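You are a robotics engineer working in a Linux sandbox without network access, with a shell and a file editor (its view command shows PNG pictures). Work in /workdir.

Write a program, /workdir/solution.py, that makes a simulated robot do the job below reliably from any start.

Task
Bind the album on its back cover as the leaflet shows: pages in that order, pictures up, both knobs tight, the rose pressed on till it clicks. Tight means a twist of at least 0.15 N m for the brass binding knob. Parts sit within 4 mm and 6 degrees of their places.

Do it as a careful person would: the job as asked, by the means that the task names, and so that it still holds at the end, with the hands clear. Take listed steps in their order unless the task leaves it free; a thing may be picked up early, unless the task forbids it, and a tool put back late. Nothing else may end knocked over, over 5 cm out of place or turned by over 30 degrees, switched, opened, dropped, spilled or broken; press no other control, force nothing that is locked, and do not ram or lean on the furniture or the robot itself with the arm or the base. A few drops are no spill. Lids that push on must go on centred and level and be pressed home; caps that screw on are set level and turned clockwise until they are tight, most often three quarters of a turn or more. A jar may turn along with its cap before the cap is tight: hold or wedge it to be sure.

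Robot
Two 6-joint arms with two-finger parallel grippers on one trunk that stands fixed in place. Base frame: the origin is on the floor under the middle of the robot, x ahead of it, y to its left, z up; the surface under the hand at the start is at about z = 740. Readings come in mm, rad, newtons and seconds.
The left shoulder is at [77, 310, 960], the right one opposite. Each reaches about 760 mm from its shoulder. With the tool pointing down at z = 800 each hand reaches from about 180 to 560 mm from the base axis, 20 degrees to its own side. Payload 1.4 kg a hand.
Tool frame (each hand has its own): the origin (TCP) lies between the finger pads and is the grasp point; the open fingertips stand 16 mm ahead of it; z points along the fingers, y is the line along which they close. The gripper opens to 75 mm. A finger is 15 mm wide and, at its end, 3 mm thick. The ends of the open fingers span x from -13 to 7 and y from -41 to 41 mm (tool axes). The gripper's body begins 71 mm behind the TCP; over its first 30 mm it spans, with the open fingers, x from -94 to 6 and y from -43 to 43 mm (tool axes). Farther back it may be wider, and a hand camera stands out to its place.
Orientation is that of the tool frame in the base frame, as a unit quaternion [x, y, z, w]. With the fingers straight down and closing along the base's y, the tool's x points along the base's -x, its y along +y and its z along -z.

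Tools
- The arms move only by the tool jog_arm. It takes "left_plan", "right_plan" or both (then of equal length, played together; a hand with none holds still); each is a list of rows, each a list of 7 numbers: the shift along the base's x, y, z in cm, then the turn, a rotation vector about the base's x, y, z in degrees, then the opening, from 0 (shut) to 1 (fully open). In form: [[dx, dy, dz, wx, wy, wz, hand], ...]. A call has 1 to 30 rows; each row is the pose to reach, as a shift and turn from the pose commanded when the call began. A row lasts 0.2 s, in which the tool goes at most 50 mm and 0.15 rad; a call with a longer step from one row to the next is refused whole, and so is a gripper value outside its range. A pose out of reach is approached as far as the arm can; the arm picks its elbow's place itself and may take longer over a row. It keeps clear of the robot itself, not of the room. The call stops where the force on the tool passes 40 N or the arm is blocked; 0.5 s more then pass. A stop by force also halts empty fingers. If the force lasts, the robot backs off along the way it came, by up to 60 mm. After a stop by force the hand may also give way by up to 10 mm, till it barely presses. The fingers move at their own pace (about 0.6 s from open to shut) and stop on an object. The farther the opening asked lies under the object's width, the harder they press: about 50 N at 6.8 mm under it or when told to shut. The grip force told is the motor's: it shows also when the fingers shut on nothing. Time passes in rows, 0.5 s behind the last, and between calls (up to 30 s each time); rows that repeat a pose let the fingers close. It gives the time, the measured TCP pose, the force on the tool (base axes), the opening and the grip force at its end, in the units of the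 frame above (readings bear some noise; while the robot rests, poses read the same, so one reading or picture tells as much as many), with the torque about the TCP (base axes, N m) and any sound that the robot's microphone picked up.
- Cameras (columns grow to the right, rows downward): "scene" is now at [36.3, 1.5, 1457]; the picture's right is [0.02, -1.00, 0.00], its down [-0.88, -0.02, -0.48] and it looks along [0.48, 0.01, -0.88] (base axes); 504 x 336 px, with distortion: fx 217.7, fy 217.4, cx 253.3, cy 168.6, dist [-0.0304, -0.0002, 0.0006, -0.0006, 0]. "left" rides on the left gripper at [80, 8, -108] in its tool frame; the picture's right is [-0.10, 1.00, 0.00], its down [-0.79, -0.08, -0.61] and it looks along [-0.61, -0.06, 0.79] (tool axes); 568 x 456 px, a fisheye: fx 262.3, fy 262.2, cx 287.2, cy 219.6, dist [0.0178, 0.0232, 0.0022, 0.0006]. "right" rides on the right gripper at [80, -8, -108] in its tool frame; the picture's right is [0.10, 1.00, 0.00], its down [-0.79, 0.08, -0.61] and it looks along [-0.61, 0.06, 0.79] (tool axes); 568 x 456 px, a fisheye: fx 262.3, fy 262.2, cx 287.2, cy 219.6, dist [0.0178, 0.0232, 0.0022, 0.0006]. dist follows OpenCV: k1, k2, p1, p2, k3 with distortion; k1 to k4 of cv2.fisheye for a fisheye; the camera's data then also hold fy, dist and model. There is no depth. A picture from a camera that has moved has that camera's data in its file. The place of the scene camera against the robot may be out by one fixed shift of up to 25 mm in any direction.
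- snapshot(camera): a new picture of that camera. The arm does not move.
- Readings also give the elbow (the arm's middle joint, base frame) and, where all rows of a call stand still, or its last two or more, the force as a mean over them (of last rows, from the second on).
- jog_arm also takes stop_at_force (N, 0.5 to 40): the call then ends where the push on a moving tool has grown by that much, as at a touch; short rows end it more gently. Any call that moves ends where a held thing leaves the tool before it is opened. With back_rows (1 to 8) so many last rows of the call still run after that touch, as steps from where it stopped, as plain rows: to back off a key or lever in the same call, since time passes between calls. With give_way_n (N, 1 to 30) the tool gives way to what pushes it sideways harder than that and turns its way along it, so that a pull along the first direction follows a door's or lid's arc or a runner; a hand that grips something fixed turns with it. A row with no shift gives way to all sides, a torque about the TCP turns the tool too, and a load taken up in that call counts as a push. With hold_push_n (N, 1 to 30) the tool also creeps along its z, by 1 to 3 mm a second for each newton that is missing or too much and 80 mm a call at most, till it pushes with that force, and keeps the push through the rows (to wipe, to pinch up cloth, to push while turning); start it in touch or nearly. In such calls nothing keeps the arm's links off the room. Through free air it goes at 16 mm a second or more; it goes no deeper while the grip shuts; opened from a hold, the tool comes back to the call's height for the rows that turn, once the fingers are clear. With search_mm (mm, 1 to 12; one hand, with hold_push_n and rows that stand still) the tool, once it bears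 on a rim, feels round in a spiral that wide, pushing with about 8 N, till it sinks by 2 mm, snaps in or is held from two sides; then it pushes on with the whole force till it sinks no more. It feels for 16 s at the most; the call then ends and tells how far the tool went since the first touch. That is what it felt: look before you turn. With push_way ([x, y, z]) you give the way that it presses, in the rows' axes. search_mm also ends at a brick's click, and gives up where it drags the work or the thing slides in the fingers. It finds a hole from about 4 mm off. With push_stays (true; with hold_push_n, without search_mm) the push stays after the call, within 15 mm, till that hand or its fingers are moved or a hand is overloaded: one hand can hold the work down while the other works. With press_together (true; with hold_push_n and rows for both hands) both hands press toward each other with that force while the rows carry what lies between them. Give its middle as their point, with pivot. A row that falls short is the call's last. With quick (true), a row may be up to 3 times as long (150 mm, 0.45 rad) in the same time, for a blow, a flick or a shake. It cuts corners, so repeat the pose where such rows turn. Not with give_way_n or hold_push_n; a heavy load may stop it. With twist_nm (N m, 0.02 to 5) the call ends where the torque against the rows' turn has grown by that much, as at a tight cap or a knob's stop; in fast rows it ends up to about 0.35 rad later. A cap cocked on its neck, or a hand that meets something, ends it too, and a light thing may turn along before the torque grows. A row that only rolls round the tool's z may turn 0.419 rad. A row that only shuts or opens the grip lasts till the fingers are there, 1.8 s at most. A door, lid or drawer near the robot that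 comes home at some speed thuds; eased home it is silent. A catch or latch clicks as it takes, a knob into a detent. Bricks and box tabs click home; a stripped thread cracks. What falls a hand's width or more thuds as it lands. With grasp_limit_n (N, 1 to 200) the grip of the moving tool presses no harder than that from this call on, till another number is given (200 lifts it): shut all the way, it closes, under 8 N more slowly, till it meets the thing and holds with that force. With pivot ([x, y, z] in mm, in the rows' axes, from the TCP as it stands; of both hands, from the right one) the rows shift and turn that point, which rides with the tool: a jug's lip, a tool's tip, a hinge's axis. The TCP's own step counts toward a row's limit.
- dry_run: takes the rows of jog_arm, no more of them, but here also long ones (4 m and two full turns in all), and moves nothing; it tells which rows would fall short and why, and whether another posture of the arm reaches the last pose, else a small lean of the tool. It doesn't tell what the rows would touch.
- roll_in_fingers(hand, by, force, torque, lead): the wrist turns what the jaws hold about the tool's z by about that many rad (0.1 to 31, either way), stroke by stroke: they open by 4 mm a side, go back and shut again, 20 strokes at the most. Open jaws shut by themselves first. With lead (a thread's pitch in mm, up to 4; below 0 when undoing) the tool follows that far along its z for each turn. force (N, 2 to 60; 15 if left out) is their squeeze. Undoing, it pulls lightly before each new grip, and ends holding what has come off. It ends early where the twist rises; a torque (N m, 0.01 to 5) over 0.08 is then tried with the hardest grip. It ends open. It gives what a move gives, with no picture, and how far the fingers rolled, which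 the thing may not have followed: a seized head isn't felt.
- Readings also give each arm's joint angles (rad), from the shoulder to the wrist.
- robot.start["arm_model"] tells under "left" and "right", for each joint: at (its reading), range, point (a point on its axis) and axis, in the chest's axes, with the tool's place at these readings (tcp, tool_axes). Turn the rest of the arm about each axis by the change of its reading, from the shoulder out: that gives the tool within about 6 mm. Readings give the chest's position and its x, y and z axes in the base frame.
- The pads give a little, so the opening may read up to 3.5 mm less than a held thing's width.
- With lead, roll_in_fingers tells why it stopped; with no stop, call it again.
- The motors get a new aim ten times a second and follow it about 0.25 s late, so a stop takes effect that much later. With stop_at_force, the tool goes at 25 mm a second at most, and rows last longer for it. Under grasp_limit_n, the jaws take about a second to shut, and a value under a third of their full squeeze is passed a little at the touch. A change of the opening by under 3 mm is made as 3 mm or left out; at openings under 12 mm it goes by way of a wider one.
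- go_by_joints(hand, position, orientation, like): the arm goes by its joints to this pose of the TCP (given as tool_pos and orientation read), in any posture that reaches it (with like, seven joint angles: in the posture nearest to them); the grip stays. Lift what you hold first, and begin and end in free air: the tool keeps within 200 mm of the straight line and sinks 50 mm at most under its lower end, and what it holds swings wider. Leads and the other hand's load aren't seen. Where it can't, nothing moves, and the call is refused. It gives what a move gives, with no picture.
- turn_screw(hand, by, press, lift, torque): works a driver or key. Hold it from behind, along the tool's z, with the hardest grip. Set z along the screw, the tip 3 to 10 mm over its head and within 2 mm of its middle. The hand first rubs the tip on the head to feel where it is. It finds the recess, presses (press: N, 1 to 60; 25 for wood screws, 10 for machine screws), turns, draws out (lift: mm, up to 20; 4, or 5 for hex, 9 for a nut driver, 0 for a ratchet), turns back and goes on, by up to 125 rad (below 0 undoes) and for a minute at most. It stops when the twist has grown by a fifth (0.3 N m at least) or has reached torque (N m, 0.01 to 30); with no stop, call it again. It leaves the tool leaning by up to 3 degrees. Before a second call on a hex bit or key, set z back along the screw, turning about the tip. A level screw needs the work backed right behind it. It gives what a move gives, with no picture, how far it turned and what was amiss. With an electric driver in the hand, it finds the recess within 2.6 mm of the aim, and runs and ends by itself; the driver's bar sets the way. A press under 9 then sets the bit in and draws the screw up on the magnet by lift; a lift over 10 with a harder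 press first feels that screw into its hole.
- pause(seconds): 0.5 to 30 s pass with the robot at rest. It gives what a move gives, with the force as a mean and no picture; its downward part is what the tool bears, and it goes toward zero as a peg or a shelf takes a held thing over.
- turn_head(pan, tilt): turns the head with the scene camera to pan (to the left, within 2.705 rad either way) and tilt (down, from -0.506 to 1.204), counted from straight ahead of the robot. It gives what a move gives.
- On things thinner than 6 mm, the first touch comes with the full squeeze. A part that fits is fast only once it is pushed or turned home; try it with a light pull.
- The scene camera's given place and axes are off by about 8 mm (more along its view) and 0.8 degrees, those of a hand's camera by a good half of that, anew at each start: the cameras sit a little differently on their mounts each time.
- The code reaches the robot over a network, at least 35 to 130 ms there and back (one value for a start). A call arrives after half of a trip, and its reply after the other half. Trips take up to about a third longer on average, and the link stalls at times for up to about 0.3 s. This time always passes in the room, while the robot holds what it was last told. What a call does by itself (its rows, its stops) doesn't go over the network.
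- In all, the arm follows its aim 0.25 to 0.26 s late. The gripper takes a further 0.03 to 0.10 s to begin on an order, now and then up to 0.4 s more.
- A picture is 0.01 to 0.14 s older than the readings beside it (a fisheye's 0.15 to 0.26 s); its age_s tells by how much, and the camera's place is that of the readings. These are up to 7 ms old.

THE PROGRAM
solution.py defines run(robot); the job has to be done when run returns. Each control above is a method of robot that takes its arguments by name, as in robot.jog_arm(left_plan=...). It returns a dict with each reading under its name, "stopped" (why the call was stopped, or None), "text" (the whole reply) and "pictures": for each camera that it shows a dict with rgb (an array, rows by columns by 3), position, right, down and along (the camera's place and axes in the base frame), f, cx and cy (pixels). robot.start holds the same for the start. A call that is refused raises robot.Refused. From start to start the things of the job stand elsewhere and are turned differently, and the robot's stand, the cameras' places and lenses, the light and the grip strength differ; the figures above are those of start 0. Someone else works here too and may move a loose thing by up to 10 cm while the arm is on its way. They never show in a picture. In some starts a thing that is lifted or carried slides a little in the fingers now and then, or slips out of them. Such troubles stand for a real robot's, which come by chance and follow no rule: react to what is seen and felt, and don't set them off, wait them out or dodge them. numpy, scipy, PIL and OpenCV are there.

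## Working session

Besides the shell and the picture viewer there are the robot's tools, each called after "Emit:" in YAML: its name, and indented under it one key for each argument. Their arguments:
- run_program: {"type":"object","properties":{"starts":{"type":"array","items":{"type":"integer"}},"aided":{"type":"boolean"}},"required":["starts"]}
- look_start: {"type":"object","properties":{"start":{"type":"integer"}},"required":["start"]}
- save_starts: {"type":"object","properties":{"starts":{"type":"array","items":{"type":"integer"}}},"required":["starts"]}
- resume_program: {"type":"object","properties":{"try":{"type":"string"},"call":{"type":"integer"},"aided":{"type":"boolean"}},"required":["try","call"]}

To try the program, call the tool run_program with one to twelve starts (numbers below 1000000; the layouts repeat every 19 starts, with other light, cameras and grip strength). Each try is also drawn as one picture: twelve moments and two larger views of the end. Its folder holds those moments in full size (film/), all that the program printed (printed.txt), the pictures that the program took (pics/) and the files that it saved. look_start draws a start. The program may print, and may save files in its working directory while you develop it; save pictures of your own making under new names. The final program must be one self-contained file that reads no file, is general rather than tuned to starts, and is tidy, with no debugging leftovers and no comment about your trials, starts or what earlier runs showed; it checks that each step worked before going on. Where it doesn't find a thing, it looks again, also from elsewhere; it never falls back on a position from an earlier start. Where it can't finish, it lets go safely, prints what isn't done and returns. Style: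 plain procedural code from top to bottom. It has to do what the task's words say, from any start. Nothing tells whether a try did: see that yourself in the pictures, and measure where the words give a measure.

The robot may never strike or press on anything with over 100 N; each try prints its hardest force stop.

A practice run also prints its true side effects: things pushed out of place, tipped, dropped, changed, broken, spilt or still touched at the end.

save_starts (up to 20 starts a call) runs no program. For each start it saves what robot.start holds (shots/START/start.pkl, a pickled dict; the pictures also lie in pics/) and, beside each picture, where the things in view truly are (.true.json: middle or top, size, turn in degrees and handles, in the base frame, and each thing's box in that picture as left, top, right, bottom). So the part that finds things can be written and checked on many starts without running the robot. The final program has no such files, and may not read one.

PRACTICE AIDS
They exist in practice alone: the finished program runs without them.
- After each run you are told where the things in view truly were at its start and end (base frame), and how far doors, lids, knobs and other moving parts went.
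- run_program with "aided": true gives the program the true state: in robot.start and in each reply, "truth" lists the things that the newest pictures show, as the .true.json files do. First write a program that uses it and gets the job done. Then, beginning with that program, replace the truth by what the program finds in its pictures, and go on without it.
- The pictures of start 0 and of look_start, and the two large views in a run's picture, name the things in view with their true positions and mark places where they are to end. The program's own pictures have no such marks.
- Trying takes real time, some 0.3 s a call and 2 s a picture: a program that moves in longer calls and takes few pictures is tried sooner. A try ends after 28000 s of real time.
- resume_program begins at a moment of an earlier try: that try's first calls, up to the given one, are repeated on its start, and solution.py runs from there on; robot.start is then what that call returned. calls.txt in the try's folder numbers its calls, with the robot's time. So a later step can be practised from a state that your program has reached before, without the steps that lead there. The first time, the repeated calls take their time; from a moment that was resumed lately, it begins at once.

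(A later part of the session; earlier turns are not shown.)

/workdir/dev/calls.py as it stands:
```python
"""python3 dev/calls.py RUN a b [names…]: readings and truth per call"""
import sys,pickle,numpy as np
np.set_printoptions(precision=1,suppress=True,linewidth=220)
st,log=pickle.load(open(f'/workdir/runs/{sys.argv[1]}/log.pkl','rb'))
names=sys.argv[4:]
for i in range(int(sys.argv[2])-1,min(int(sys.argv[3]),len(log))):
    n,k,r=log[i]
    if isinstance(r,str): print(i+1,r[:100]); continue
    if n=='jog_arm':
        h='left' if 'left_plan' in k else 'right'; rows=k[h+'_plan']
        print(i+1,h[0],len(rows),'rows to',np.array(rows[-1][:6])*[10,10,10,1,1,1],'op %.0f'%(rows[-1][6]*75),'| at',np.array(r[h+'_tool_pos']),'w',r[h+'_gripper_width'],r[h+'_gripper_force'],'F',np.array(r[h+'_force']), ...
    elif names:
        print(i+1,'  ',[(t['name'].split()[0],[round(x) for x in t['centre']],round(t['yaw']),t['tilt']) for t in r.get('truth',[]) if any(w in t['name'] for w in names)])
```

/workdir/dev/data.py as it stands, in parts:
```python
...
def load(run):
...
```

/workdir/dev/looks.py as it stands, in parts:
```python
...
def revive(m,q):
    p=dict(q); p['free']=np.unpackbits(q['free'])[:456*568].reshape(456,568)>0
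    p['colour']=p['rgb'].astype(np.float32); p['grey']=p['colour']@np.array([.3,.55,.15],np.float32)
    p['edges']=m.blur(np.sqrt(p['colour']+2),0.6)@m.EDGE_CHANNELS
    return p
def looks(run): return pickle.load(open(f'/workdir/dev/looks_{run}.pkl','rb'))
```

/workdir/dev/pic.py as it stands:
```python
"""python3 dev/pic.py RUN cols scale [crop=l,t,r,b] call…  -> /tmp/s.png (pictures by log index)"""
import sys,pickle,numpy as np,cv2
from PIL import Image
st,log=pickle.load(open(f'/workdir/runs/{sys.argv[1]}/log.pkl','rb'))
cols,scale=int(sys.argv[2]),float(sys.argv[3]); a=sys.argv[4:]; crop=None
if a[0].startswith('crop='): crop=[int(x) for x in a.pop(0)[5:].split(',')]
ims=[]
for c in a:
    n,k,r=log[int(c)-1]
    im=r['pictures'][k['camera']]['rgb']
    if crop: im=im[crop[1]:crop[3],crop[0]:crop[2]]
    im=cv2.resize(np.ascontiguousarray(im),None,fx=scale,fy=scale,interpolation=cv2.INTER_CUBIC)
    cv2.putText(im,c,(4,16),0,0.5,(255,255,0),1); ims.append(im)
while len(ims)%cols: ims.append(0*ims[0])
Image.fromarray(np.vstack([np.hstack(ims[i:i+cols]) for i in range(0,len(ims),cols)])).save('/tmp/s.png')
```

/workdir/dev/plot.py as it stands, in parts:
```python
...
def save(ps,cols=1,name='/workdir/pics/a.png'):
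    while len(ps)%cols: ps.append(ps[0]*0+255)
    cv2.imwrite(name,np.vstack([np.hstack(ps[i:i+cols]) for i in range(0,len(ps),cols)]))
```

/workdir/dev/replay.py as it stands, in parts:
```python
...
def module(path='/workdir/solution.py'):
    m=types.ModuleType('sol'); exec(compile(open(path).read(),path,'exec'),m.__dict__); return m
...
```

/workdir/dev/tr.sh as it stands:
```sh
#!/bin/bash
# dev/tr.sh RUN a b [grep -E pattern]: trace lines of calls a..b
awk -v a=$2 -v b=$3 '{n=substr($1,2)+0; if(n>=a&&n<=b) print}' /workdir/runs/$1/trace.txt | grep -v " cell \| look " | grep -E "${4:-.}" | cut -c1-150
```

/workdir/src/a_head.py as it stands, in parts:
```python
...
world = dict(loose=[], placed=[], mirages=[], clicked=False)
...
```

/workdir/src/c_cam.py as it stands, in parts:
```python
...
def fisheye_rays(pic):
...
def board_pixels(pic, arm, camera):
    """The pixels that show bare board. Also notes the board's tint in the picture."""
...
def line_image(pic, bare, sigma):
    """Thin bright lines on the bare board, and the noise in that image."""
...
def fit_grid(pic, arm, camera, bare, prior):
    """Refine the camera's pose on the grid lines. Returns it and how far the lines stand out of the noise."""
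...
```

```bash
cd /workdir; dev/tr.sh 031_start43 326 420 | head -90
```

```text
[326 473s] is at front cover [ 0.44  1.65 -0.95  0.26  0.5  -0.17] 0.93
[326 473s] album [-0.16  1.32] 0.56 0.92
[326 473s] STEP knob left [20.  0.] 2.6 False [522.97 500.34 748.  ]
[328 479s] measured knob [524.02 500.49 748.  ] 0.0 0.0 1.0
[330 482s] measured knob [524.24 500.49 748.  ] 0.0 0.0 0.94
[330 482s] grip miss [-0.79  1.78  6.3  -0.17  0.42  0.3 ] [-0.2 -0.9 -0.4]
[333 485s] shut [-0.45 -0.26 -1.48 -0.23  0.09 -0.19] [-1.07 -0.74  0.05] 23.8
[335 486s] load knob [ 0.26  0.11 -0.11  0.04 -0.28 -0.01] 0.97 0.3 True
[337 491s] load knob [ 0.26  0.03 -0.12 -0.   -0.3  -0.  ] 1.0 0.29 False
[339 494s] load knob [ 0.43  0.05 -0.18  0.07 -0.3  -0.02] 1.0 0.46 False
[339 494s] miss [-1.48 -0.25  3.49] 0.83 [-0.7 -0.8  0.1]
[341 496s] load knob [ 0.58 -0.02 -0.23  0.04 -0.27 -0.02] 1.0 0.62 False
[341 496s] miss [ 0.97 -2.49  0.04] 0.96 [-0.5  0.7  0.9]
[343 499s] load knob [ 0.61  0.03 -0.24  0.04 -0.3  -0.02] 0.94 0.66 False
[343 499s] miss [ 1.92 -2.93 -0.04] 0.59 [0.9 0.2 1. ]
[345 501s] load knob [ 0.71  0.13 -0.27  0.04 -0.24 -0.01] 0.88 0.77 False
[345 501s] miss [-0.66 -0.73 -0.28] 0.18 [0.1 0.9 0.2]
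[347 502s] load knob [ 0.6   0.02 -0.23  0.04 -0.27 -0.01] 0.97 0.64 False
[347 502s] peck 0 51.09 [0.83 0.49] 0.0 0.19 [ 0.6 -0.3  4.2]
[349 504s] load knob [ 0.58  0.06 -0.23  0.04 -0.27 -0.01] 0.91 0.63 False
[349 504s] peck 0 50.38 [ 0.54 -0.99] 0.0 0.27 [-1.   0.7  4.6]
[351 506s] load knob [ 0.56  0.08 -0.22  0.03 -0.3  -0.01] 0.84 0.6 False
[351 506s] peck 0 50.61 [0.74 0.05] 0.0 0.29 [1.1 0.  6.5]
[353 508s] load knob [ 0.55  0.07 -0.22  0.04 -0.25 -0.01] 0.84 0.6 False
[353 508s] peck 0 50.7 [ 0.37 -0.67] 0.0 0.33 [ 1.7 -0.9  7. ]
[355 510s] load knob [ 0.49 -0.07 -0.19  0.04 -0.26 -0.01] 0.88 0.53 False
[355 510s] peck 0 50.43 [ 0.86 -0.09] 0.0 0.51 [ 2.2 -1.2  6.2]
[357 512s] load knob [ 0.54 -0.01 -0.21  0.05 -0.26 -0.01] 0.88 0.58 False
[357 512s] peck 0 51.08 [ 0.4  -0.36] 0.0 1.01 [ 3.4 -1.7  3.6]
[359 513s] load knob [ 0.46 -0.08 -0.18  0.06 -0.27 -0.01] 0.88 0.5 False
[359 513s] peck 0 50.58 [ 0.32 -0.31] 0.0 1.06 [ 2.  -0.8  7.3]
[361 515s] load knob [ 0.39  0.01 -0.16  0.06 -0.27 -0.01] 0.88 0.42 False
[361 515s] peck 0 50.72 [-0.28  0.27] 0.0 1.24 [ 2.  -0.7  4.7]
[363 517s] load knob [ 0.46  0.02 -0.19  0.04 -0.26 -0.01] 0.81 0.5 False
[363 517s] peck 0 50.62 [-0.51 -0.19] 0.0 1.28 [ 1.7 -1.1  6.1]
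[365 519s] load knob [ 0.31  0.13 -0.14  0.01 -0.33  0.  ] 0.94 0.37 False
[365 519s] peck 0 50.53 [-0.22  0.89] 0.0 1.28 [ 1.7 -1.   7.8]
[367 521s] load knob [ 0.33  0.05 -0.15  0.02 -0.33  0.  ] 0.94 0.37 False
[367 521s] peck 0 50.44 [-0.27  1.04] 0.0 1.31 [ 0.9 -1.1  5.6]
[369 522s] load knob [ 0.31  0.03 -0.14  0.05 -0.32 -0.01] 1.0 0.34 False
[369 522s] peck 0 50.61 [-0.6  -0.56] 0.0 1.44 [ 1.6 -0.4  6.1]
[371 524s] load knob [ 0.33 -0.08 -0.14  0.05 -0.28 -0.01] 0.91 0.37 False
[371 524s] peck 0 50.63 [-0.49 -0.63] 0.0 1.54 [ 2.7 -1.1  5.2]
[373 526s] load knob [ 0.24  0.2  -0.12  0.01 -0.35  0.01] 1.0 0.33 False
[373 526s] peck 0 51.4 [-1.28  0.33] 0.0 1.95 [ 2.1 -1.4  3.7]
[375 528s] load knob [ 0.24  0.11 -0.12  0.02 -0.32  0.01] 0.94 0.29 False
[375 528s] peck 0 51.3 [-0.89  0.78] 0.0 1.98 [ 2.  -0.9  5. ]
[377 530s] load knob [ 0.29  0.11 -0.13  0.   -0.32  0.01] 0.94 0.33 False
[377 530s] peck 0 51.11 [-0.62  1.24] 0.0 1.95 [ 0.8 -1.6  2.1]
[379 532s] load knob [ 0.38  0.   -0.16  0.05 -0.28 -0.01] 0.94 0.41 False
[379 532s] peck 0 50.99 [-0.44  1.1 ] 0.0 1.77 [1.  1.  2.8]
[381 534s] load knob [ 0.32  0.03 -0.14  0.04 -0.27 -0.  ] 0.91 0.35 False
[381 534s] peck 0 51.17 [-0.54  0.67] -0.0 1.72 [ 2.6 -0.9  1.9]
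[383 535s] load knob [ 0.4  -0.05 -0.16  0.05 -0.28 -0.01] 0.91 0.44 False
[383 535s] deeper 50.87 [-0.62  0.45] [ 1.6 -0.1  4. ]
[385 537s] load knob [ 0.39  0.05 -0.16  0.04 -0.27 -0.  ] 0.91 0.42 False
[385 537s] peck 0 51.16 [-1.13 -0.37] -0.0 1.68 [ 0.  -0.4  1.6]
[387 538s] load knob [ 0.36  0.02 -0.15  0.02 -0.27  0.  ] 0.91 0.39 False
[387 538s] deeper 51.06 [-1.09 -0.35] [0.9 0.7 3.6]
[389 540s] load knob [ 0.38  0.1  -0.16  0.03 -0.28 -0.  ] 0.88 0.42 False
[389 540s] peck 0 51.06 [-0.99 -0.03] -0.0 1.57 [1.4 0.  3.1]
[391 542s] load knob [ 0.29  0.08 -0.13  0.03 -0.3   0.  ] 0.91 0.32 False
[391 542s] peck 0 50.84 [-0.64  0.43] -0.0 1.47 [-0.1 -0.3  3.3]
[393 544s] load knob [ 0.43  0.05 -0.17  0.04 -0.26 -0.01] 0.88 0.47 False
[393 544s] peck 0 50.7 [-1.65  2.41] -0.0 0.87 [-0.1 -0.4  2.5]
[395 545s] load knob [ 0.31  0.03 -0.13  0.04 -0.28 -0.01] 0.91 0.34 False
[395 545s] peck 0 50.35 [-2.67  1.14] 0.0 0.49 [-1.2  0.9  3.3]
[397 547s] load knob [ 0.36 -0.01 -0.15  0.03 -0.3  -0.01] 0.97 0.39 False
[397 547s] peck 0 50.39 [-2.48  3.11] 0.0 0.19 [-0.9  0.8  4.1]
[399 549s] load knob [ 0.47  0.06 -0.18  0.03 -0.22 -0.01] 0.78 0.51 False
[399 549s] peck 0 50.26 [-1.3   3.51] 0.0 0.54 [-1.   0.4  4.1]
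[399 549s] SETBACK the knob doesn't go on
[403 564s] STOPPED stopped in row 7 (left hand): the force on the tool passed its limit at 44 N (the readings
[404 564s] load knob [-0.59  0.2   0.25 -0.05 -0.12  0.01] 0.56 0.67 True
[405 566s] STOPPED stopped in row 7 (left hand): the force on the tool passed its limit at 40 N (the readings
[415 588s] album [1.47 1.37] -0.06 0.04
[415 588s] cover [-1.89 -1.72 -0.4  -0.05  0.01 -0.54] 0.12
[415 588s] STEP knob left [5. 0.] 0.19 False [287.  127.5 748. ]
[417 596s] measured knob [289.27 125.2  748.  ] 0.0 0.0 0.21
[417 596s] SETBACK the knob isn't where it was
```

```bash
cd /workdir; python3 dev/calls.py 031_start43 334 350 knob back | cut -c1-230; python3 dev/calls.py 031_start43 398 407 knob back | cut -c1-250; awk '{n=substr($1,2)+0; if(n>=320&&n<=352) print}' runs/031_start43/trace.txt | grep " look \| cell " | cut -c1-170
```

```text
334 l 2 rows to [ 0.  0. 20.  0.  0.  0.] op 0 | at [515.5 499.7 776. ] w 23.8 59.1 F [ 0.3 -0.9 -0.3] Mz -0.01   
335    [('brass', [438, 527, 751], 59, 27), ('brass', [519, 500, 763], 91, 2), ('back', [399, 101, 772], -90, 0)]
336 l 23 rows to [ -89.8 -341.5   48.9   -0.5   -4.6   59.4] op 0 | at [429.9 161.3 829.8] w 23.8 59.1 F [-0.1  0.3 -0.5] Mz 0.03   
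337    [('brass', [438, 527, 751], 59, 27), ('brass', [430, 166, 816], 151, 1), ('back', [399, 101, 772], -90, 0)]
338 l 7 rows to [  0.1   0.4 -20.7  -0.3   0.2  -0. ] op 0 | at [431.9 160.8 814.4] w 23.8 59.5 F [-0.7 -0.8  0.1] Mz 0.01   
339    [('brass', [438, 527, 751], 59, 27), ('brass', [432, 164, 801], 152, 1), ('back', [400, 101, 773], -90, 0)]
340 l 7 rows to [-1.  -0.2  2.9  0.1  0.7  0. ] op 0 | at [429.8 162.9 818. ] w 23.8 59.1 F [-0.5  0.7  0.9] Mz -0.03   
341    [('brass', [438, 527, 751], 59, 27), ('brass', [430, 167, 805], 153, 2), ('back', [399, 105, 775], -89, 2)]
342 l 7 rows to [ 0.5 -1.3  0.  -0.5 -0.2 -0.1] op 0 | at [428.9 163.5 818. ] w 23.8 59.0 F [0.9 0.2 1. ] Mz -0.02   
343    [('brass', [438, 527, 751], 59, 27), ('brass', [429, 167, 805], 153, 2), ('back', [398, 105, 775], -89, 2)]
344 l 7 rows to [ 0.8 -1.3 -0.  -0.2 -0.1  0. ] op 0 | at [431.5 161.5 818.2] w 23.8 59.1 F [0.1 0.9 0.2] Mz 0.0   
345    [('brass', [438, 527, 751], 59, 27), ('brass', [432, 164, 805], 153, 2), ('back', [399, 102, 775], -90, 2)]
346 l 1 rows to [ 0.   0.  -7.2  0.   0.   0. ] op 0 | at [431.5 161.2 817.5] w 23.8 59.6 F [ 0.6 -0.3  4.2] Mz 0.06   
347    [('brass', [438, 527, 751], 59, 27), ('brass', [432, 164, 805], 153, 1), ('back', [400, 102, 775], -90, 1)]
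348 l 4 rows to [-0.9 -0.6  0.   0.   0.   0. ] op 0 | at [431.2 159.7 816.8] w 23.8 59.0 F [-1.   0.7  4.6] Mz -0.01   
349    [('brass', [438, 527, 751], 59, 27), ('brass', [432, 164, 804], 153, 1), ('back', [400, 102, 774], -90, 1)]
350 l 4 rows to [-0.9  0.8  0.   0.   0.   0. ] op 0 | at [431.4 160.7 817. ] w 23.8 58.7 F [1.1 0.  6.5] Mz 0.03   
398 l 4 rows to [ 2.7 -1.1  0.   0.   0.   0. ] op 0 | at [429.5 164.1 816.7] w 23.8 59.3 F [-1.   0.4  4.1] Mz 0.01   
399    [('brass', [438, 527, 751], 59, 27), ('brass', [429, 167, 804], 154, 2), ('back', [399, 104, 775], -89, 2)]
400 l 30 rows to [-143.7  -26.3   24.4   -4.2   -5.2  179.3] op 0 | at [276.3 159.5 826.4] w 23.5 59.3 F [-2.1  2.5  0.2] Mz 0.01   
401 l 3 rows to [  0.   0. -45.   0.   0.   0.] op 0 | at [267.9 161.  808.6] w 24.2 59.0 F [-3.4  6.2 26.3] Mz -0.05   
402 l 8 rows to [ 22.9 -27.3 -18.3  -5.9  -4.6  -1.7] op 0 | at [304.9 117.2 805.5] w 23.2 58.9 F [-5.7  9.1 34.9] Mz -0.06   
403 l 7 rows to [-14.1  16.5 -15.2   4.    2.1  -0.5] op 0 | at [305.1 116.8 809.3] w 23.2 59.5 F [-0.4 -0.1  0.7] Mz 0.02 stopped in row 7 (left hand): the force on the tool passed i  
404    [('brass', [438, 527, 751], 59, 27), ('brass', [303, 115, 801], -16, 3), ('back', [348, 59, 777], -25, 3)]
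405 l 7 rows to [-15.7  15.9 -46.1   4.6   2.8   0.5] op 0 | at [305.  116.8 808.9] w 23.2 58.9 F [-0.5 -0.5  0.1] Mz 0.0 stopped in row 7 (left hand): the force on the tool passed i  
406 l 2 rows to [0. 0. 0. 0. 0. 0.] op 40 | at [304.4 117.7 807.6] w 40.2 0.2 F [0.6 0.2 0. ] Mz 0.03   
407 l 4 rows to [ 0.  0. 45.  0.  0.  0.] op 40 | at [301.4 119.1 845.8] w 40.2 0.1 F [ 0.2  0.1 -0.1] Mz 0.01   
[320 468s] cell [20.06 29.56 29.97] [0. 0. 0.]
[320 468s] look 52.63 [0.58 0.71 0.76 0.05 0.04 0.03] [0.81 0.81 0.81 0.2  0.2  0.2 ]
[322 469s] cell [19.18 28.76 29.08] [0. 0. 0.]
[322 469s] look 54.67 [0.29 0.56 0.62 0.01 0.   0.06] [0.81 0.81 0.81 0.2  0.2  0.2 ]
[326 473s] cell [19.83 29.63 29.64] [0. 0. 0.]
[326 473s] look 49.44 [0.41 0.03 2.08 0.03 0.01 0.02] [0.81 0.81 0.81 0.2  0.2  0.2 ]
[328 479s] cell [ 0.35 14.47 15.22] [0. 0. 0.]
[328 479s] look 47.02 [0.11 0.96 4.16 0.08 0.08 0.16] [1.09 1.04 0.98 0.21 0.21 0.2 ]
[330 482s] cell [ 0.69 15.14 15.17] [0. 0. 0.]
[330 482s] look 60.1 [0.98 1.85 4.31 0.06 0.1  0.25] [0.98 0.98 0.93 0.21 0.21 0.2 ]
[333 485s] cell [ 0.21 14.72 15.77] [0. 0. 0.]
[333 485s] look 59.65 [0.18 0.09 0.39 0.09 0.09 0.03] [0.92 0.92 0.9  0.21 0.21 0.2 ]
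[335 486s] cell [ 0.13 14.94 15.95] [0. 0. 0.]
[335 486s] look 55.51 [0.39 0.19 1.82 0.04 0.03 0.04] [0.89 0.88 0.87 0.2  0.21 0.2 ]
[337 491s] look 0.0 [3.03 0.99 4.52 0.39 0.14 0.41] [1.05 1.04 1.03 0.2  0.2  0.2 ]
[337 491s] look 0.0 [5.77 4.65 5.63 2.19 1.05 0.36] [1.05 1.04 1.03 0.2  0.2  0.2 ]
[339 494s] look 0.0 [0.79 3.98 3.28 0.81 0.89 0.39] [1.06 1.05 1.04 0.2  0.2  0.2 ]
[339 494s] look 0.0 [ 2.46  1.85 14.23  0.65  0.75  1.03] [1.06 1.05 1.04 0.2  0.2  0.2 ]
[341 496s] look 0.0 [0.29 0.01 0.28 0.58 0.33 1.33] [1.07 1.05 1.04 0.2  0.2  0.2 ]
[341 496s] look 0.0 [3.88 2.92 2.19 1.01 1.29 0.49] [1.07 1.05 1.04 0.2  0.2  0.2 ]
[343 499s] look 0.0 [4.57 0.82 2.26 0.81 0.97 0.48] [1.06 1.05 1.03 0.2  0.2  0.2 ]
[343 499s] look 0.0 [3.04 0.27 7.19 0.89 0.79 0.67] [1.06 1.05 1.03 0.2  0.2  0.2 ]
[345 501s] look 0.0 [0.69 3.95 0.59 0.68 0.07 0.78] [1.05 1.04 1.03 0.2  0.2  0.2 ]
[345 501s] look 0.0 [ 1.94  1.53 12.46  2.07  0.98  1.18] [1.05 1.04 1.03 0.2  0.2  0.2 ]
[347 502s] look 0.0 [13.15  2.1   2.27  0.56  1.54  1.18] [1.05 1.04 1.03 0.2  0.2  0.2 ]
[347 502s] look 0.0 [0.5  2.49 7.11 2.07 0.05 1.9 ] [1.05 1.04 1.03 0.2  0.2  0.2 ]
[349 504s] look 0.0 [4.29 2.97 3.84 0.75 1.92 0.38] [1.05 1.04 1.03 0.2  0.2  0.2 ]
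[349 504s] look 0.0 [3.41 4.96 3.33 2.64 0.56 0.35] [1.05 1.04 1.03 0.2  0.2  0.2 ]
[351 506s] look 0.0 [0.96 2.35 1.47 0.82 0.36 0.53] [1.05 1.04 1.03 0.2  0.2  0.2 ]
[351 506s] look 0.0 [5.69 6.23 1.2  0.56 0.3  2.34] [1.05 1.04 1.03 0.2  0.2  0.2 ]
```

```bash
cd /workdir; python3 dev/pic.py 031_start43 3 0.8 335 337 345 347 399 404
```

```text
(no output)
```

View /tmp/s.png

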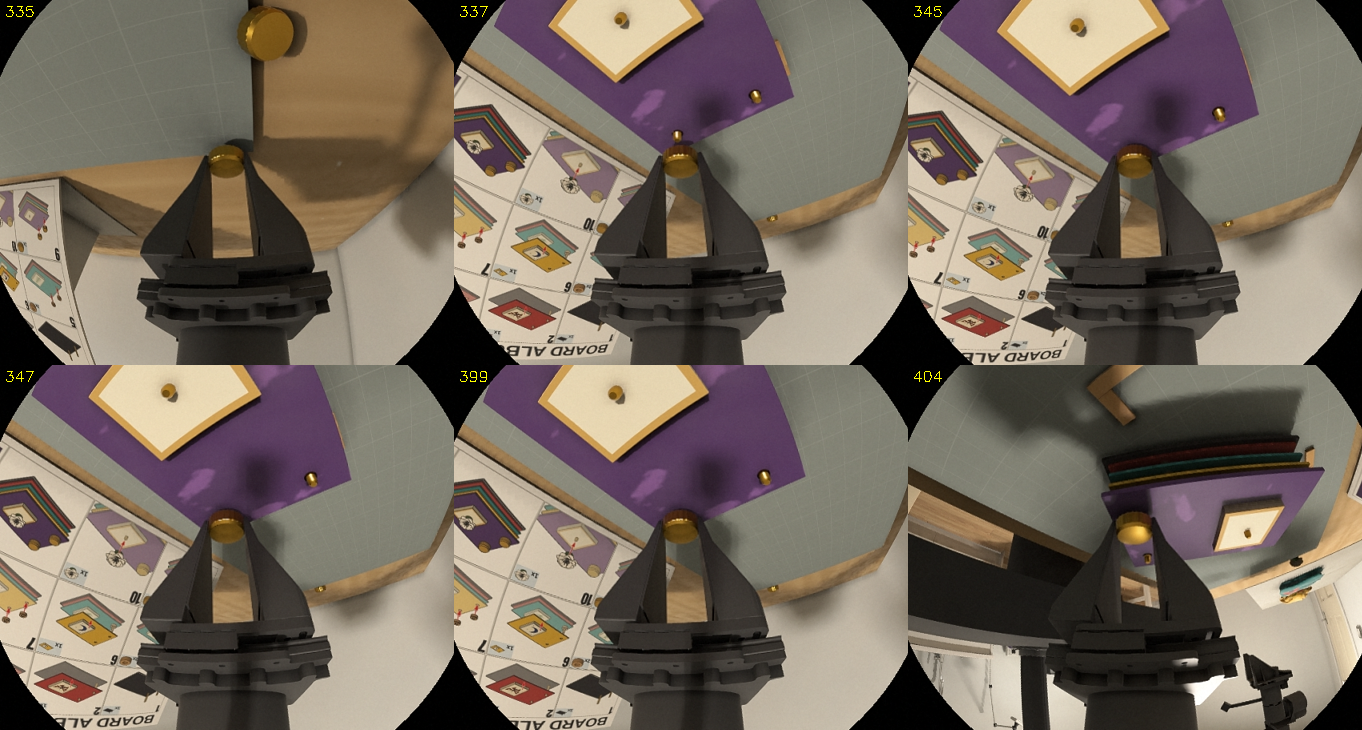

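```bash
cd /workdir; cat dev/collect.py dev/looks.py dev/replay.py; for r in runs/03[01]_*; do echo $r $(grep -c "load .* True" $r/trace.txt) $(grep -c "load .* False" $r/trace.txt) $(awk '/ look /{n=$1; s[n]=($4>s[n]?$4:s[n])} END{for(k in s){t++; if(s[k]<=10)f++; else if (s[k]<20) g++}; print "looks",t,"fail",f+0,"weak",g+0}' $r/trace.txt); done
```

```text
"""python3 collect.py RUN -> looks_RUN.pkl: all looks of a run (light), with truth in the program's frame. ~1GB RAM, one run per process"""
import sys,pickle,numpy as np,json,io,contextlib
from replay import *
run=sys.argv[1]; out=[]
def patch(m):
    f=m.look
    def look(robot,arm):
        p=f(robot,arm)
        q={k:p[k] for k in p if k not in('colour','grey','edges','free')}
        q.update(free=np.packbits(p['free']),call=len(m.LOG),width=arm['width'],truth=m.LAST.get('truth',[]),
                 load={k:v for k,v in arm['load'].items() if k!='plan'} if arm['load'] else None,
                 album=m.world.get('album'),placed=[dict(kind=t['kind'],pose=t['pose']) for t in m.world['placed']],loose=[dict(kind=t['kind'],pose=t['pose']) for t in m.world['loose']])
        out.append(q); return p
    m.look=look
with contextlib.redirect_stdout(io.StringIO()):
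    try: m,r=replay(run,None,f'/workdir/runs/{run}/solution.py',lambda mm:(patch(mm),globals().update(m=mm)))
    except Exception as e: print(e,file=sys.stderr)
s=int(run.split('start')[1])%19
th=json.load(open(f'/workdir/shots/{s}/pics/000_scene.true.json'))['things']
mat=[t for t in th if 'board' in t['name']][0]
off=np.r_[m.world['board']-mat['centre'][:2],0]
for q in out: q['truth']=[dict(t,centre=np.array(t['centre'])+off) for t in q['truth']]
pickle.dump(({k:m.world[k] for k in ('jig','board','album')},out),open(f'looks_{run}.pkl','wb')); print(run,len(out),len(m.LOG),off,flush=True)
from data import *
def revive(m,q):
    p=dict(q); p['free']=np.unpackbits(q['free'])[:456*568].reshape(456,568)>0
    p['colour']=p['rgb'].astype(np.float32); p['grey']=p['colour']@np.array([.3,.55,.15],np.float32)
    p['edges']=m.blur(np.sqrt(p['colour']+2),0.6)@m.EDGE_CHANNELS
    return p
def looks(run): return pickle.load(open(f'/workdir/dev/looks_{run}.pkl','rb'))
import pickle, runpy, types, sys, numpy as np
class Done(BaseException): pass
class Replay:
    is_replay=True
    class Refused(Exception): pass
    def __init__(s,run,stop=None):
        s.start,s.log=pickle.load(open(f'/workdir/runs/{run}/log.pkl','rb')); s.i=0; s.stop=stop
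    def __getattr__(s,name):
        def call(**k):
            if s.i>=len(s.log) or s.i==s.stop: raise Done()
            n,kk,r=s.log[s.i]
            if n!=name: print('diverged at',s.i,n,name); raise Done()
            s.i+=1
            if isinstance(r,str): raise s.Refused(r)
            return r
        return call
def module(path='/workdir/solution.py'):
    m=types.ModuleType('sol'); exec(compile(open(path).read(),path,'exec'),m.__dict__); return m
def replay(run,stop=None,path='/workdir/solution.py',patch=None):
    m=module(path); r=Replay(run,stop)
    if patch: patch(m)
    try: m.run(r)
    except Done: pass
    return m,r
runs/030_start19 68 0 looks 194 fail 0 weak 1
runs/030_start24 98 0 looks 242 fail 2 weak 5
runs/030_start26 100 0 looks 201 fail 1 weak 9
runs/030_start30 106 0 looks 232 fail 0 weak 10
runs/030_start31 79 1 looks 190 fail 2 weak 0
runs/030_start37 111 0 looks 242 fail 0 weak 1
runs/031_start39 89 1 looks 223 fail 13 weak 4
runs/031_start40 91 0 looks 246 fail 47 weak 1
runs/031_start41 88 0 looks 224 fail 27 weak 2
runs/031_start42 97 1 looks 230 fail 3 weak 0
runs/031_start43 68 37 looks 268 fail 32 weak 0
runs/031_start45 87 0 looks 185 fail 0 weak 0
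```

```bash
cd /workdir; dev/tr.sh 031_start40 356 640 "stroke|SETBACK|STOP|is at|album|cover|feel" | cut -c1-130 | head -100
```

```text
[356 496s] is at front cover [-0.01  0.61 -1.1   0.23  0.24 -0.07] 0.95
[356 496s] album [-0.52  1.13] 0.28 0.95
[378 526s] is at knob [-0.09  0.31  0.   -0.   -0.    0.  ] 1.0
[378 526s] album [-0.43  0.54] 0.17 0.94
[378 526s] strokes left 405.0 270.0 30.0
[380 531s] is at knob [-0.81 -2.85  0.    0.   -0.   -0.  ] 0.9
[386 541s] stroke 134.22 0.04 [0.4 0.7 1.4] 23.4 [0. 0. 0.]
[394 556s] stroke 268.58 0.05 [ 1.3 -0.3  2.5] 23.7 [-0.17 -0.38 -1.26]
[402 570s] stroke 402.79 0.06 [-0.4  0.2  1.7] 23.5 [ 0.66 -1.57 -1.78]
[408 583s] stroke 536.9 0.05 [ 0.2  0.2 -0.1] 23.5 [ 0.17 -1.43 -1.89]
[414 597s] stroke 671.21 0.02 [-0.9  1.2  0.7] 23.7 [-0.1  -1.49 -1.93]
[422 611s] stroke 805.62 0.06 [ 1.6 -0.3  1. ] 23.4 [ 0.78 -0.04 -2.54]
[428 624s] stroke 939.97 0.02 [3.2 0.  1.5] 23.8 [ 0.12 -1.33 -2.39]
[434 638s] stroke 1074.07 0.08 [-2.2  1.8  1.2] 23.3 [ 0.3  -0.82 -2.05]
[440 650s] stroke 1208.03 0.03 [ 2.6 -0.5  0.6] 23.8 [ 0.53 -0.76 -2.33]
[446 664s] stroke 1342.02 0.08 [ 1.7 -0.8  1.8] 23.2 [ 0.14 -2.08 -2.33]
[458 681s] stroke 1476.79 0.07 [-1.9  1.2  0.8] 23.8 [ 0.96 -0.25 -2.85]
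[466 696s] stroke 1611.02 0.02 [-0.2  0.9  0.8] 23.2 [-0.56 -2.09 -2.48]
[472 712s] stroke 1745.59 0.03 [-0.7  0.7  1.9] 23.8 [-0.86 -1.76 -2.22]
[480 723s] STOPPED stopped in row 3 (left hand): the torque grew by the amount asked; the commanded pose is n
[481 724s] feel 0.81 0.02 [ 3.1 -3.1  0.4] 23.3
[482 725s] feel 3.01 -0.03 [ 0.4 -0.8  0.8] 23.3
[483 726s] feel 5.83 -0.01 [ 1.4 -1.2  1.3] 23.3
[484 727s] feel 8.07 -0.02 [ 0.1 -1.3 -0.5] 23.3
[485 733s] stroke 1879.45 0.06 [-1.4  0.1  1.8] 23.2 [ 0.45 -0.95 -2.28]
[491 744s] STOPPED stopped in row 5 (left hand): the torque grew by the amount asked; the commanded pose is n
[492 744s] feel 11.82 0.01 [ 2.2 -1.5  1.8] 23.8
[493 746s] feel 14.18 -0.03 [ 1.3 -1.7  0.2] 23.8
[494 746s] feel 16.51 -0.04 [ 0.8 -1.1  0.8] 23.8
[495 748s] feel 19.0 -0.08 [-1.4  0.4  1.9] 23.8
[496 753s] stroke 2013.84 0.05 [-0.4  1.   1.2] 23.8 [ 0.32 -1.99 -2.48]
[504 764s] STOPPED stopped in row 5 (left hand): the torque grew by the amount asked; the commanded pose is n
[505 765s] feel 9.64 -0.0 [ 2.  -2.3  2.3] 23.3
[506 766s] feel 11.67 -0.07 [ 0.1 -0.3  1. ] 23.3
[507 767s] feel 13.89 -0.09 [ 0.6 -0.4  1.5] 23.3
[508 768s] feel 16.37 -0.04 [-2.5  0.7  0.8] 23.3
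[509 774s] stroke 2146.99 0.31 [-1.6  1.2  0.1] 23.3 [-0.67 -1.63 -2.27]
[515 788s] stroke 2279.55 0.3 [-0.4  0.8  1.7] 23.8 [-0.7  -1.69 -2.26]
[521 803s] stroke 2411.65 0.44 [-2.8  0.9  1.1] 23.8 [-0.38 -1.3  -2.42]
[527 819s] stroke 2543.23 0.39 [ 0.8 -0.1  0.7] 23.7 [-0.74 -0.46 -2.49]
[533 834s] stroke 2674.94 0.48 [-3.  -0.3  0.5] 23.7 [-0.09 -0.34 -2.14]
[539 850s] stroke 2808.3 0.12 [ 1.1 -0.2  1.7] 23.8 [ 0.09 -1.01 -2.14]
[551 868s] stroke 2941.55 0.23 [-2.5  0.2  0.8] 23.3 [-1.14 -0.85 -1.99]
[557 883s] stroke 3074.74 0.22 [-1.5  0.3  0.8] 23.3 [-1.16 -0.68 -2.26]
[563 898s] stroke 3207.64 0.21 [-0.7  0.8  1.1] 23.3 [-0.28 -0.62 -2.06]
[566 901s] SETBACK the knob doesn't get tight
[576 931s] album [0.33 0.56] -0.65 0.76
[576 931s] cover [ 0.36  0.26 -0.87  0.    0.12 -2.19] 0.86
[576 931s] strokes left 390.0 270.0 25.0
[579 941s] is at knob [ 1.86  3.19  0.   -0.    0.   -0.  ] 0.98
[591 952s] STOPPED stopped in row 8 (left hand): the held thing left the tool; the commanded pose is now the 
[591 952s] stroke 3236.49 -0.02 [ 0.  -0.3  0.2] 0.0 [0. 0. 0.]
[594 956s] SETBACK the knob doesn't get tight
[604 987s] album [0.62 0.84] -0.49 0.78
[604 987s] cover [ 0.32  0.24  0.04 -0.05  0.02  0.24] 0.87
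[604 987s] strokes left 405.0 270.0 30.0
[607 997s] is at knob [ 0.63  0.3  -0.   -0.    0.    0.  ] 1.0
[611 1005s] STOPPED stopped in row 19 (left hand): the torque grew by the amount asked; the commanded pose is 
[611 1005s] stroke 3313.1 0.02 [-0.2 -0.3  0.3] 0.0 [0. 0. 0.]
[614 1008s] SETBACK the knob doesn't get tight
[624 1038s] album [-0.56  1.21] 0.04 0.82
[624 1038s] cover [-1.12  0.4  -0.13  0.    0.08  0.58] 0.87
[624 1038s] strokes left 405.0 270.0 30.0
[627 1049s] is at knob [-0.66  1.26 -0.   -0.    0.    0.  ] 1.0
[631 1054s] feel 0.0 0.14 [ 0.4 -1.6  1.8] 23.8
[632 1054s] feel 1.32 0.13 [ 0.3 -1.2  2.3] 23.7
[633 1056s] feel 3.82 0.05 [ 0.5 -1.2  1.1] 23.6
[634 1056s] feel 6.45 -0.03 [ 1.8 -1.6  2. ] 23.4
[635 1057s] feel 9.43 0.13 [-1.9  0.7  2.4] 23.3
[636 1058s] feel 11.59 0.19 [ 1.7 -1.9  2.5] 23.2
[637 1059s] feel 13.96 0.28 [ 0.3 -1.   1.2] 23.2
[637 1059s] stroke 3328.42 0.34 [ 0.3 -1.   1.2] 23.2 [0. 0. 0.]
```

```bash
cd /workdir; python3 dev/calls.py 031_start40 503 534 knob back | cut -c1-210; python3 - <<'E'
import pickle
st,log=pickle.load(open('/workdir/runs/031_start40/log.pkl','rb'))
for i in (508,514):
    print(log[i][1].keys(), {k:v for k,v in log[i][1].items() if 'plan' not in k}); print(log[i][2]['text'][:900])
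E
```

```text
503 l 2 rows to [0. 0. 0. 0. 0. 0.] op 0 | at [529.3  56.9 810.8] w 23.3 55.2 F [-1.5  1.1  0.9] Mz 0.02   
504 l 29 rows to [  -1.7    9.3  -10.5   -1.     7.2 -134.7] op 0 | at [529.3  58.5 810.2] w 23.3 54.9 F [-0.6  0.8 -0.9] Mz 0.02 stopped in row 5 (left hand): the torque grew by the amount   
505 l 2 rows to [-0.   0.1  0.  -0.  -0.  -2.5] op 0 | at [529.3  58.4 810.7] w 23.3 55.0 F [ 2.  -2.3  2.3] Mz 0.04   
506 l 2 rows to [-0.   0.1  0.   0.   0.  -2.5] op 0 | at [529.4  59.1 810.6] w 23.3 55.3 F [ 0.1 -0.3  1. ] Mz -0.02   
507 l 2 rows to [-0.   0.1  0.  -0.  -0.  -2.5] op 0 | at [529.5  59.1 810.4] w 23.3 55.5 F [ 0.6 -0.4  1.5] Mz -0.04   
508 l 2 rows to [-0.   0.1  0.   0.   0.  -2.5] op 0 | at [529.5  59.3 810.2] w 23.3 54.9 F [-2.5  0.7  0.8] Mz 0.01   
509 l 25 rows to [  -2.1    5.4  -11.7   -0.2    6.4 -115.2] op 0 | at [534.   63.1 806.1] w 23.3 54.8 F [-1.6  1.2  0.1] Mz 0.3   
510 l 1 rows to [ 6.9 -1.4  7.6 -0.6 -1.6  1.8] op 0 | at [533.8  62.5 806.8] w 23.3 55.0 F [ 0.4  0.1 -0.2] Mz 0.0   
511 l 2 rows to [0. 0. 0. 0. 0. 0.] op 40 | at [533.9  62.9 806.5] w 40.3 0.1 F [-0.6  0.2 -0.1] Mz 0.03   
512 l 19 rows to [ -6.2  -8.9   2.7  -0.5  -5.2 132.9] op 40 | at [528.5  56.1 811.1] w 40.3 0.1 F [-2.5  2.3  0.6] Mz 0.01   
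513    [('brass', [533, 62, 795], 50, 0), ('brass', [598, 93, 754], 128, 0), ('back', [500, 0, 772], -91, 0)]
514 l 2 rows to [0. 0. 0. 0. 0. 0.] op 0 | at [528.2  55.2 811.3] w 23.7 55.3 F [-0.4  0.6 -0.2] Mz -0.04   
515 l 29 rows to [  -0.6   10.5  -10.4   -1.     6.7 -134.7] op 0 | at [533.   67.5 805.7] w 23.8 55.0 F [-0.4  0.8  1.7] Mz 0.29   
516 l 1 rows to [ 5.9  2.8  7.3  0.1 -0.9  2.4] op 0 | at [533.5  68.1 806.1] w 23.8 55.1 F [-0.1 -0.6  0. ] Mz -0.01   
517 l 2 rows to [0. 0. 0. 0. 0. 0.] op 40 | at [533.6  68.4 806. ] w 39.8 0.0 F [ 0.  -0.6  0.5] Mz -0.03   
518 l 19 rows to [ -5.2 -13.2   3.2  -0.   -6.2 132.3] op 40 | at [528.2  54.2 811.4] w 39.8 0.0 F [-2.   2.9  0.7] Mz -0.01   
519    [('brass', [533, 62, 795], 33, 0), ('brass', [598, 93, 754], 128, 0), ('back', [500, 0, 772], -91, 0)]
520 l 2 rows to [0. 0. 0. 0. 0. 0.] op 0 | at [528.1  54.8 811.6] w 23.3 55.2 F [-1.2  1.4  1. ] Mz -0.04   
521 l 29 rows to [  -0.3    9.2  -10.5   -0.9    6.7 -134.7] op 0 | at [533.1  66.5 805.5] w 23.8 54.6 F [-2.8  0.9  1.1] Mz 0.41   
522 l 1 rows to [ 5.7  3.   7.1  0.1 -0.8  2.8] op 0 | at [533.6  67.5 806.5] w 23.8 54.6 F [2.4 0.6 0.7] Mz 0.05   
523 l 2 rows to [0. 0. 0. 0. 0. 0.] op 40 | at [533.3  67.  806.1] w 39.8 0.0 F [0.3 0.3 0.1] Mz 0.01   
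524 l 19 rows to [ -4.7 -13.    3.2   0.1  -6.3 131.8] op 40 | at [528.7  53.8 811.3] w 39.8 0.1 F [-1.8  1.2 -0.1] Mz 0.01   
525    [('brass', [533, 62, 795], 32, 0), ('brass', [598, 93, 754], 128, 0), ('back', [500, 0, 772], -91, 0)]
526 l 2 rows to [0. 0. 0. 0. 0. 0.] op 0 | at [528.1  54.9 811.2] w 23.2 55.2 F [ 0.4 -0.9  0.9] Mz 0.06   
527 l 29 rows to [  -1.6   10.3  -10.3   -0.9    6.7 -134.7] op 0 | at [532.7  67.5 805.9] w 23.7 55.0 F [ 0.8 -0.1  0.7] Mz 0.4   
528 l 1 rows to [ 5.9  3.6  7.5  0.2 -0.9  3.3] op 0 | at [533.4  68.4 806.3] w 23.7 55.6 F [ 1.2 -0.7  0. ] Mz 0.03   
529 l 2 rows to [0. 0. 0. 0. 0. 0.] op 40 | at [533.2  68.1 806. ] w 39.7 0.0 F [ 0.  -0.6 -0.1] Mz 0.0   
530 l 19 rows to [ -5.3 -12.8   2.7   0.   -6.4 131.3] op 40 | at [527.6  56.4 810.5] w 39.7 0.1 F [-3.5  2.9  0.5] Mz -0.01   
531    [('brass', [533, 62, 795], 31, 0), ('brass', [598, 93, 754], 128, 0), ('back', [500, 0, 772], -91, 0)]
532 l 2 rows to [0. 0. 0. 0. 0. 0.] op 0 | at [528.5  55.3 811.5] w 23.2 55.1 F [-1.4  1.3 -0.1] Mz -0.01   
533 l 29 rows to [   0.    10.5  -10.2   -1.     6.7 -134.7] op 0 | at [533.   66.9 805.7] w 23.7 55.2 F [-3.  -0.3  0.5] Mz 0.45   
534 l 1 rows to [ 5.6  1.6  7.3 -0.1 -0.7  3.2] op 0 | at [533.3  67.1 807. ] w 23.7 54.7 F [ 2.3 -1.1  0.3] Mz 0.02   
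dict_keys(['left_plan', 'twist_nm']) {'twist_nm': 0.12}
t: 773.6
left_tool_pos: [534.0, 63.1, 806.1]
left_orientation: [0.683, 0.69, -0.161, 0.18]
left_force: [-1.6, 1.2, 0.1]
left_moment: [-0.1, -0.06, 0.3]
left_gripper_width: 23.3
left_gripper_force: 54.8
left_joint angles: [0.4, 1.025, 0.0, 0.993, 0.894, 1.138, -1.11]
left_elbow: [285.8, 204.8, 1096.8]
right_tool_pos: [266.7, -436.9, 956.5]
right_orientation: [0.157, 0.987, -0.018, -0.012]
right_force: [0.6, -0.7, 0.0]
right_moment: [0.03, 0.01, 0.0]
right_gripper_width: 74.9
right_gripper_force: 0.0
right_joint angles: [-0.522, 0.084, 0.0, 1.836, 1.232, 1.611, -0.204]
right_elbow: [96.1, -321.0, 1223.1]
left joints allow a turn about the tool's z of: [0.873, -3.316]
chest position: [0.0, 0.2, 960.0]
chest axes: [[1.0, 0.0, 0.0], [0.0, 1.0, 0.0], [0.0, 0.0, 1.0]]
head pan, tilt: [0.15, 1.0]
dict_keys(['left_plan', 'twist_nm']) {'twist_nm': 0.12}
t: 788.4
left_tool_pos: [533.0, 67.5, 805.7]
left_orientation: [0.679, 0.695, -0.16, 0.173]
left_force: [-0.4, 0.8, 1.7]
left_moment: [0.03, 0.09, 0.29]
left_gripper_width: 23.8
left_gripper_force: 55.0
left_joint angles: [0.394, 1.026, 0.0, 0.986, 0.909, 1.145, -1.105]
left_elbow: [287.1, 204.9, 1096.9]
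right_tool_pos: [266.8, -436.9, 956.5]
right_orientation: [0.157, 0.987, -0.018, -0.012]
right_force: [-0.6, 1.4, -0.2]
right_moment: [0.0, -0.01, 0.0]
right_gripper_width: 74.9
right_gripper_force: 0.0
right_joint angles: [-0.522, 0.084, 0.0, 1.836, 1.232, 1.611, -0.204]
right_elbow: [96.1, -321.0, 1223.1]
left joints allow a turn about the tool's z of: [0.873, -3.316]
chest position: [0.0, 0.2, 960.0]
chest axes: [[1.0, 0.0, 0.0], [0.0, 1.0, 0.0], [0.0, 0.0, 1.0]]
head pan, tilt: [0.15, 1.0]
```

```bash
cd /workdir/dev; for r in 031_start43 031_start40; do python3 collect.py $r; done; cat > t50.py <<'E'
import sys
from looks import *
for run in sys.argv[1:]:
    w,L=looks(run)
    for cam in ('left','right'):
        t=np.array([q['tint'] for q in L if q['located'] and q['camera']==cam])
        f=np.array([q['tint'] for q in L if not q['located'] and q['camera']==cam])
        print(run,cam,len(t),np.percentile(t,[1,50,99],axis=0).round(3).T.tolist(), len(f), np.percentile(f,[1,50,99],axis=0).round(3).T.tolist() if len(f) else '')
E
ls looks_*; python3 t50.py $(ls looks_*.pkl | sed 's/looks_//;s/.pkl//' | tail -8)
```

```text
031_start43 268 669 [ 0.  -2.5  0. ]
031_start40 246 794 [ 2. -1.  0.]
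looks_027_start19.pkl
looks_027_start24.pkl
looks_027_start30.pkl
looks_027_start34.pkl
looks_030_start19.pkl
looks_030_start24.pkl
looks_030_start26.pkl
looks_030_start30.pkl
looks_030_start31.pkl
looks_030_start37.pkl
looks_031_start40.pkl
looks_031_start43.pkl
030_start19 left 133 [[-0.023, -0.02, -0.017], [-0.071, -0.058, -0.054]] 0 
030_start19 right 61 [[-0.047, -0.045, -0.043], [-0.053, -0.046, -0.043]] 0 
030_start24 left 180 [[-0.039, -0.035, -0.028], [-0.069, -0.044, -0.037]] 0 
030_start24 right 60 [[-0.005, -0.003, 0.0], [-0.074, -0.055, -0.048]] 3 [[-0.004, -0.004, -0.002], [-0.05, -0.049, -0.049]]
030_start26 left 174 [[-0.048, -0.045, -0.044], [-0.039, -0.027, -0.023]] 1 [[-0.045, -0.045, -0.045], [-0.025, -0.025, -0.025]]
030_start26 right 26 [[-0.024, -0.02, -0.02], [-0.058, -0.057, -0.053]] 0 
030_start30 left 203 [[-0.068, -0.066, -0.06], [-0.093, -0.088, -0.08]] 0 
030_start30 right 29 [[-0.068, -0.067, -0.065], [-0.061, -0.054, -0.047]] 0 
030_start31 left 172 [[-0.055, -0.054, -0.048], [-0.066, -0.059, -0.056]] 2 [[0.04, 0.04, 0.041], [-0.134, -0.133, -0.131]]
030_start31 right 16 [[-0.025, -0.024, -0.022], [-0.061, -0.053, -0.051]] 0 
030_start37 left 178 [[-0.057, -0.052, -0.046], [-0.06, -0.047, -0.043]] 0 
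030_start37 right 64 [[-0.068, -0.065, -0.063], [-0.036, -0.024, -0.021]] 0 
031_start40 left 139 [[-0.007, -0.005, -0.001], [-0.077, -0.05, -0.047]] 47 [[-0.005, -0.004, -0.004], [-0.051, -0.05, -0.047]]
031_start40 right 60 [[-0.013, -0.012, -0.01], [-0.059, -0.051, -0.047]] 0 
031_start43 left 179 [[0.001, 0.004, 0.01], [-0.144, -0.113, -0.106]] 59 [[0.002, 0.003, 0.005], [-0.114, -0.11, -0.11]]
031_start43 right 30 [[-0.02, -0.018, -0.015], [-0.112, -0.09, -0.083]] 0 OpenCV(4.12.0) /io/opencv/modules/imgproc/src/imgwarp.cpp:1703: error: (-215:Assertion failed) !_map1.empty() in function 'remap'
```

```bash
cd /workdir/dev; cat > t51.py <<'E'
import sys,cv2
from looks import *
from replay import module
from PIL import Image
m=module()
ims=[]
for spec in sys.argv[1:]:
    run,calls=spec.split(':')
    w,L=looks(run); m.world.update(w)
    for c in calls.split(','):
        q=[q for q in L if q['call']>=int(c)][0]; p=revive(m,q)
        arm=dict(rays=m.fisheye_rays(p),tint=p['tint'])
        bare=m.board_pixels(p,arm,p['pose'])
        lines,noise=m.line_image(p,bare,1.0) if bare.any() else (0,0)
        cam,score=m.fit_grid(p,arm,p['pose'],bare,m.GRID_PRIOR) if bare.sum()>100 else (None,0)
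        print(run,q['call'],q['located'],bare.sum(),noise,score)
        im=p['rgb'].copy(); im[bare]=np.clip(128+lines[bare]/noise*30,0,255)[:,None]*[0.6,1,1]
        ims.append(im)
while len(ims)%3: ims.append(0*ims[0])
Image.fromarray(np.vstack([np.hstack(ims[i:i+3]) for i in range(0,len(ims),3)])).save('/tmp/s.png')
E
python3 - <<'E'
from looks import *
w,L=looks('031_start40'); print([q['call'] for q in L if not q['located']])
E
python3 t51.py 031_start43:337,345,404 031_start40:380,513,579
```

```text
[380, 382, 384, 390, 392, 398, 400, 406, 412, 418, 420, 426, 432, 438, 444, 450, 452, 454, 456, 462, 464, 470, 476, 478, 489, 500, 502, 513, 519, 525, 531, 537, 543, 545, 547, 549, 555, 561, 581, 583, 607, 609, 627, 629, 758, 760, 762]
031_start43 337 False 42767 0.58996487 0.0
031_start43 345 False 40466 0.57468176 0.0
031_start43 404 True 43953 0.59143275 45.21758115555041
031_start40 380 False 32776 0.55936486 0.0
031_start40 513 False 28304 0.50408167 0.0
031_start40 579 True 37543 0.5731857 38.715488533085455
```

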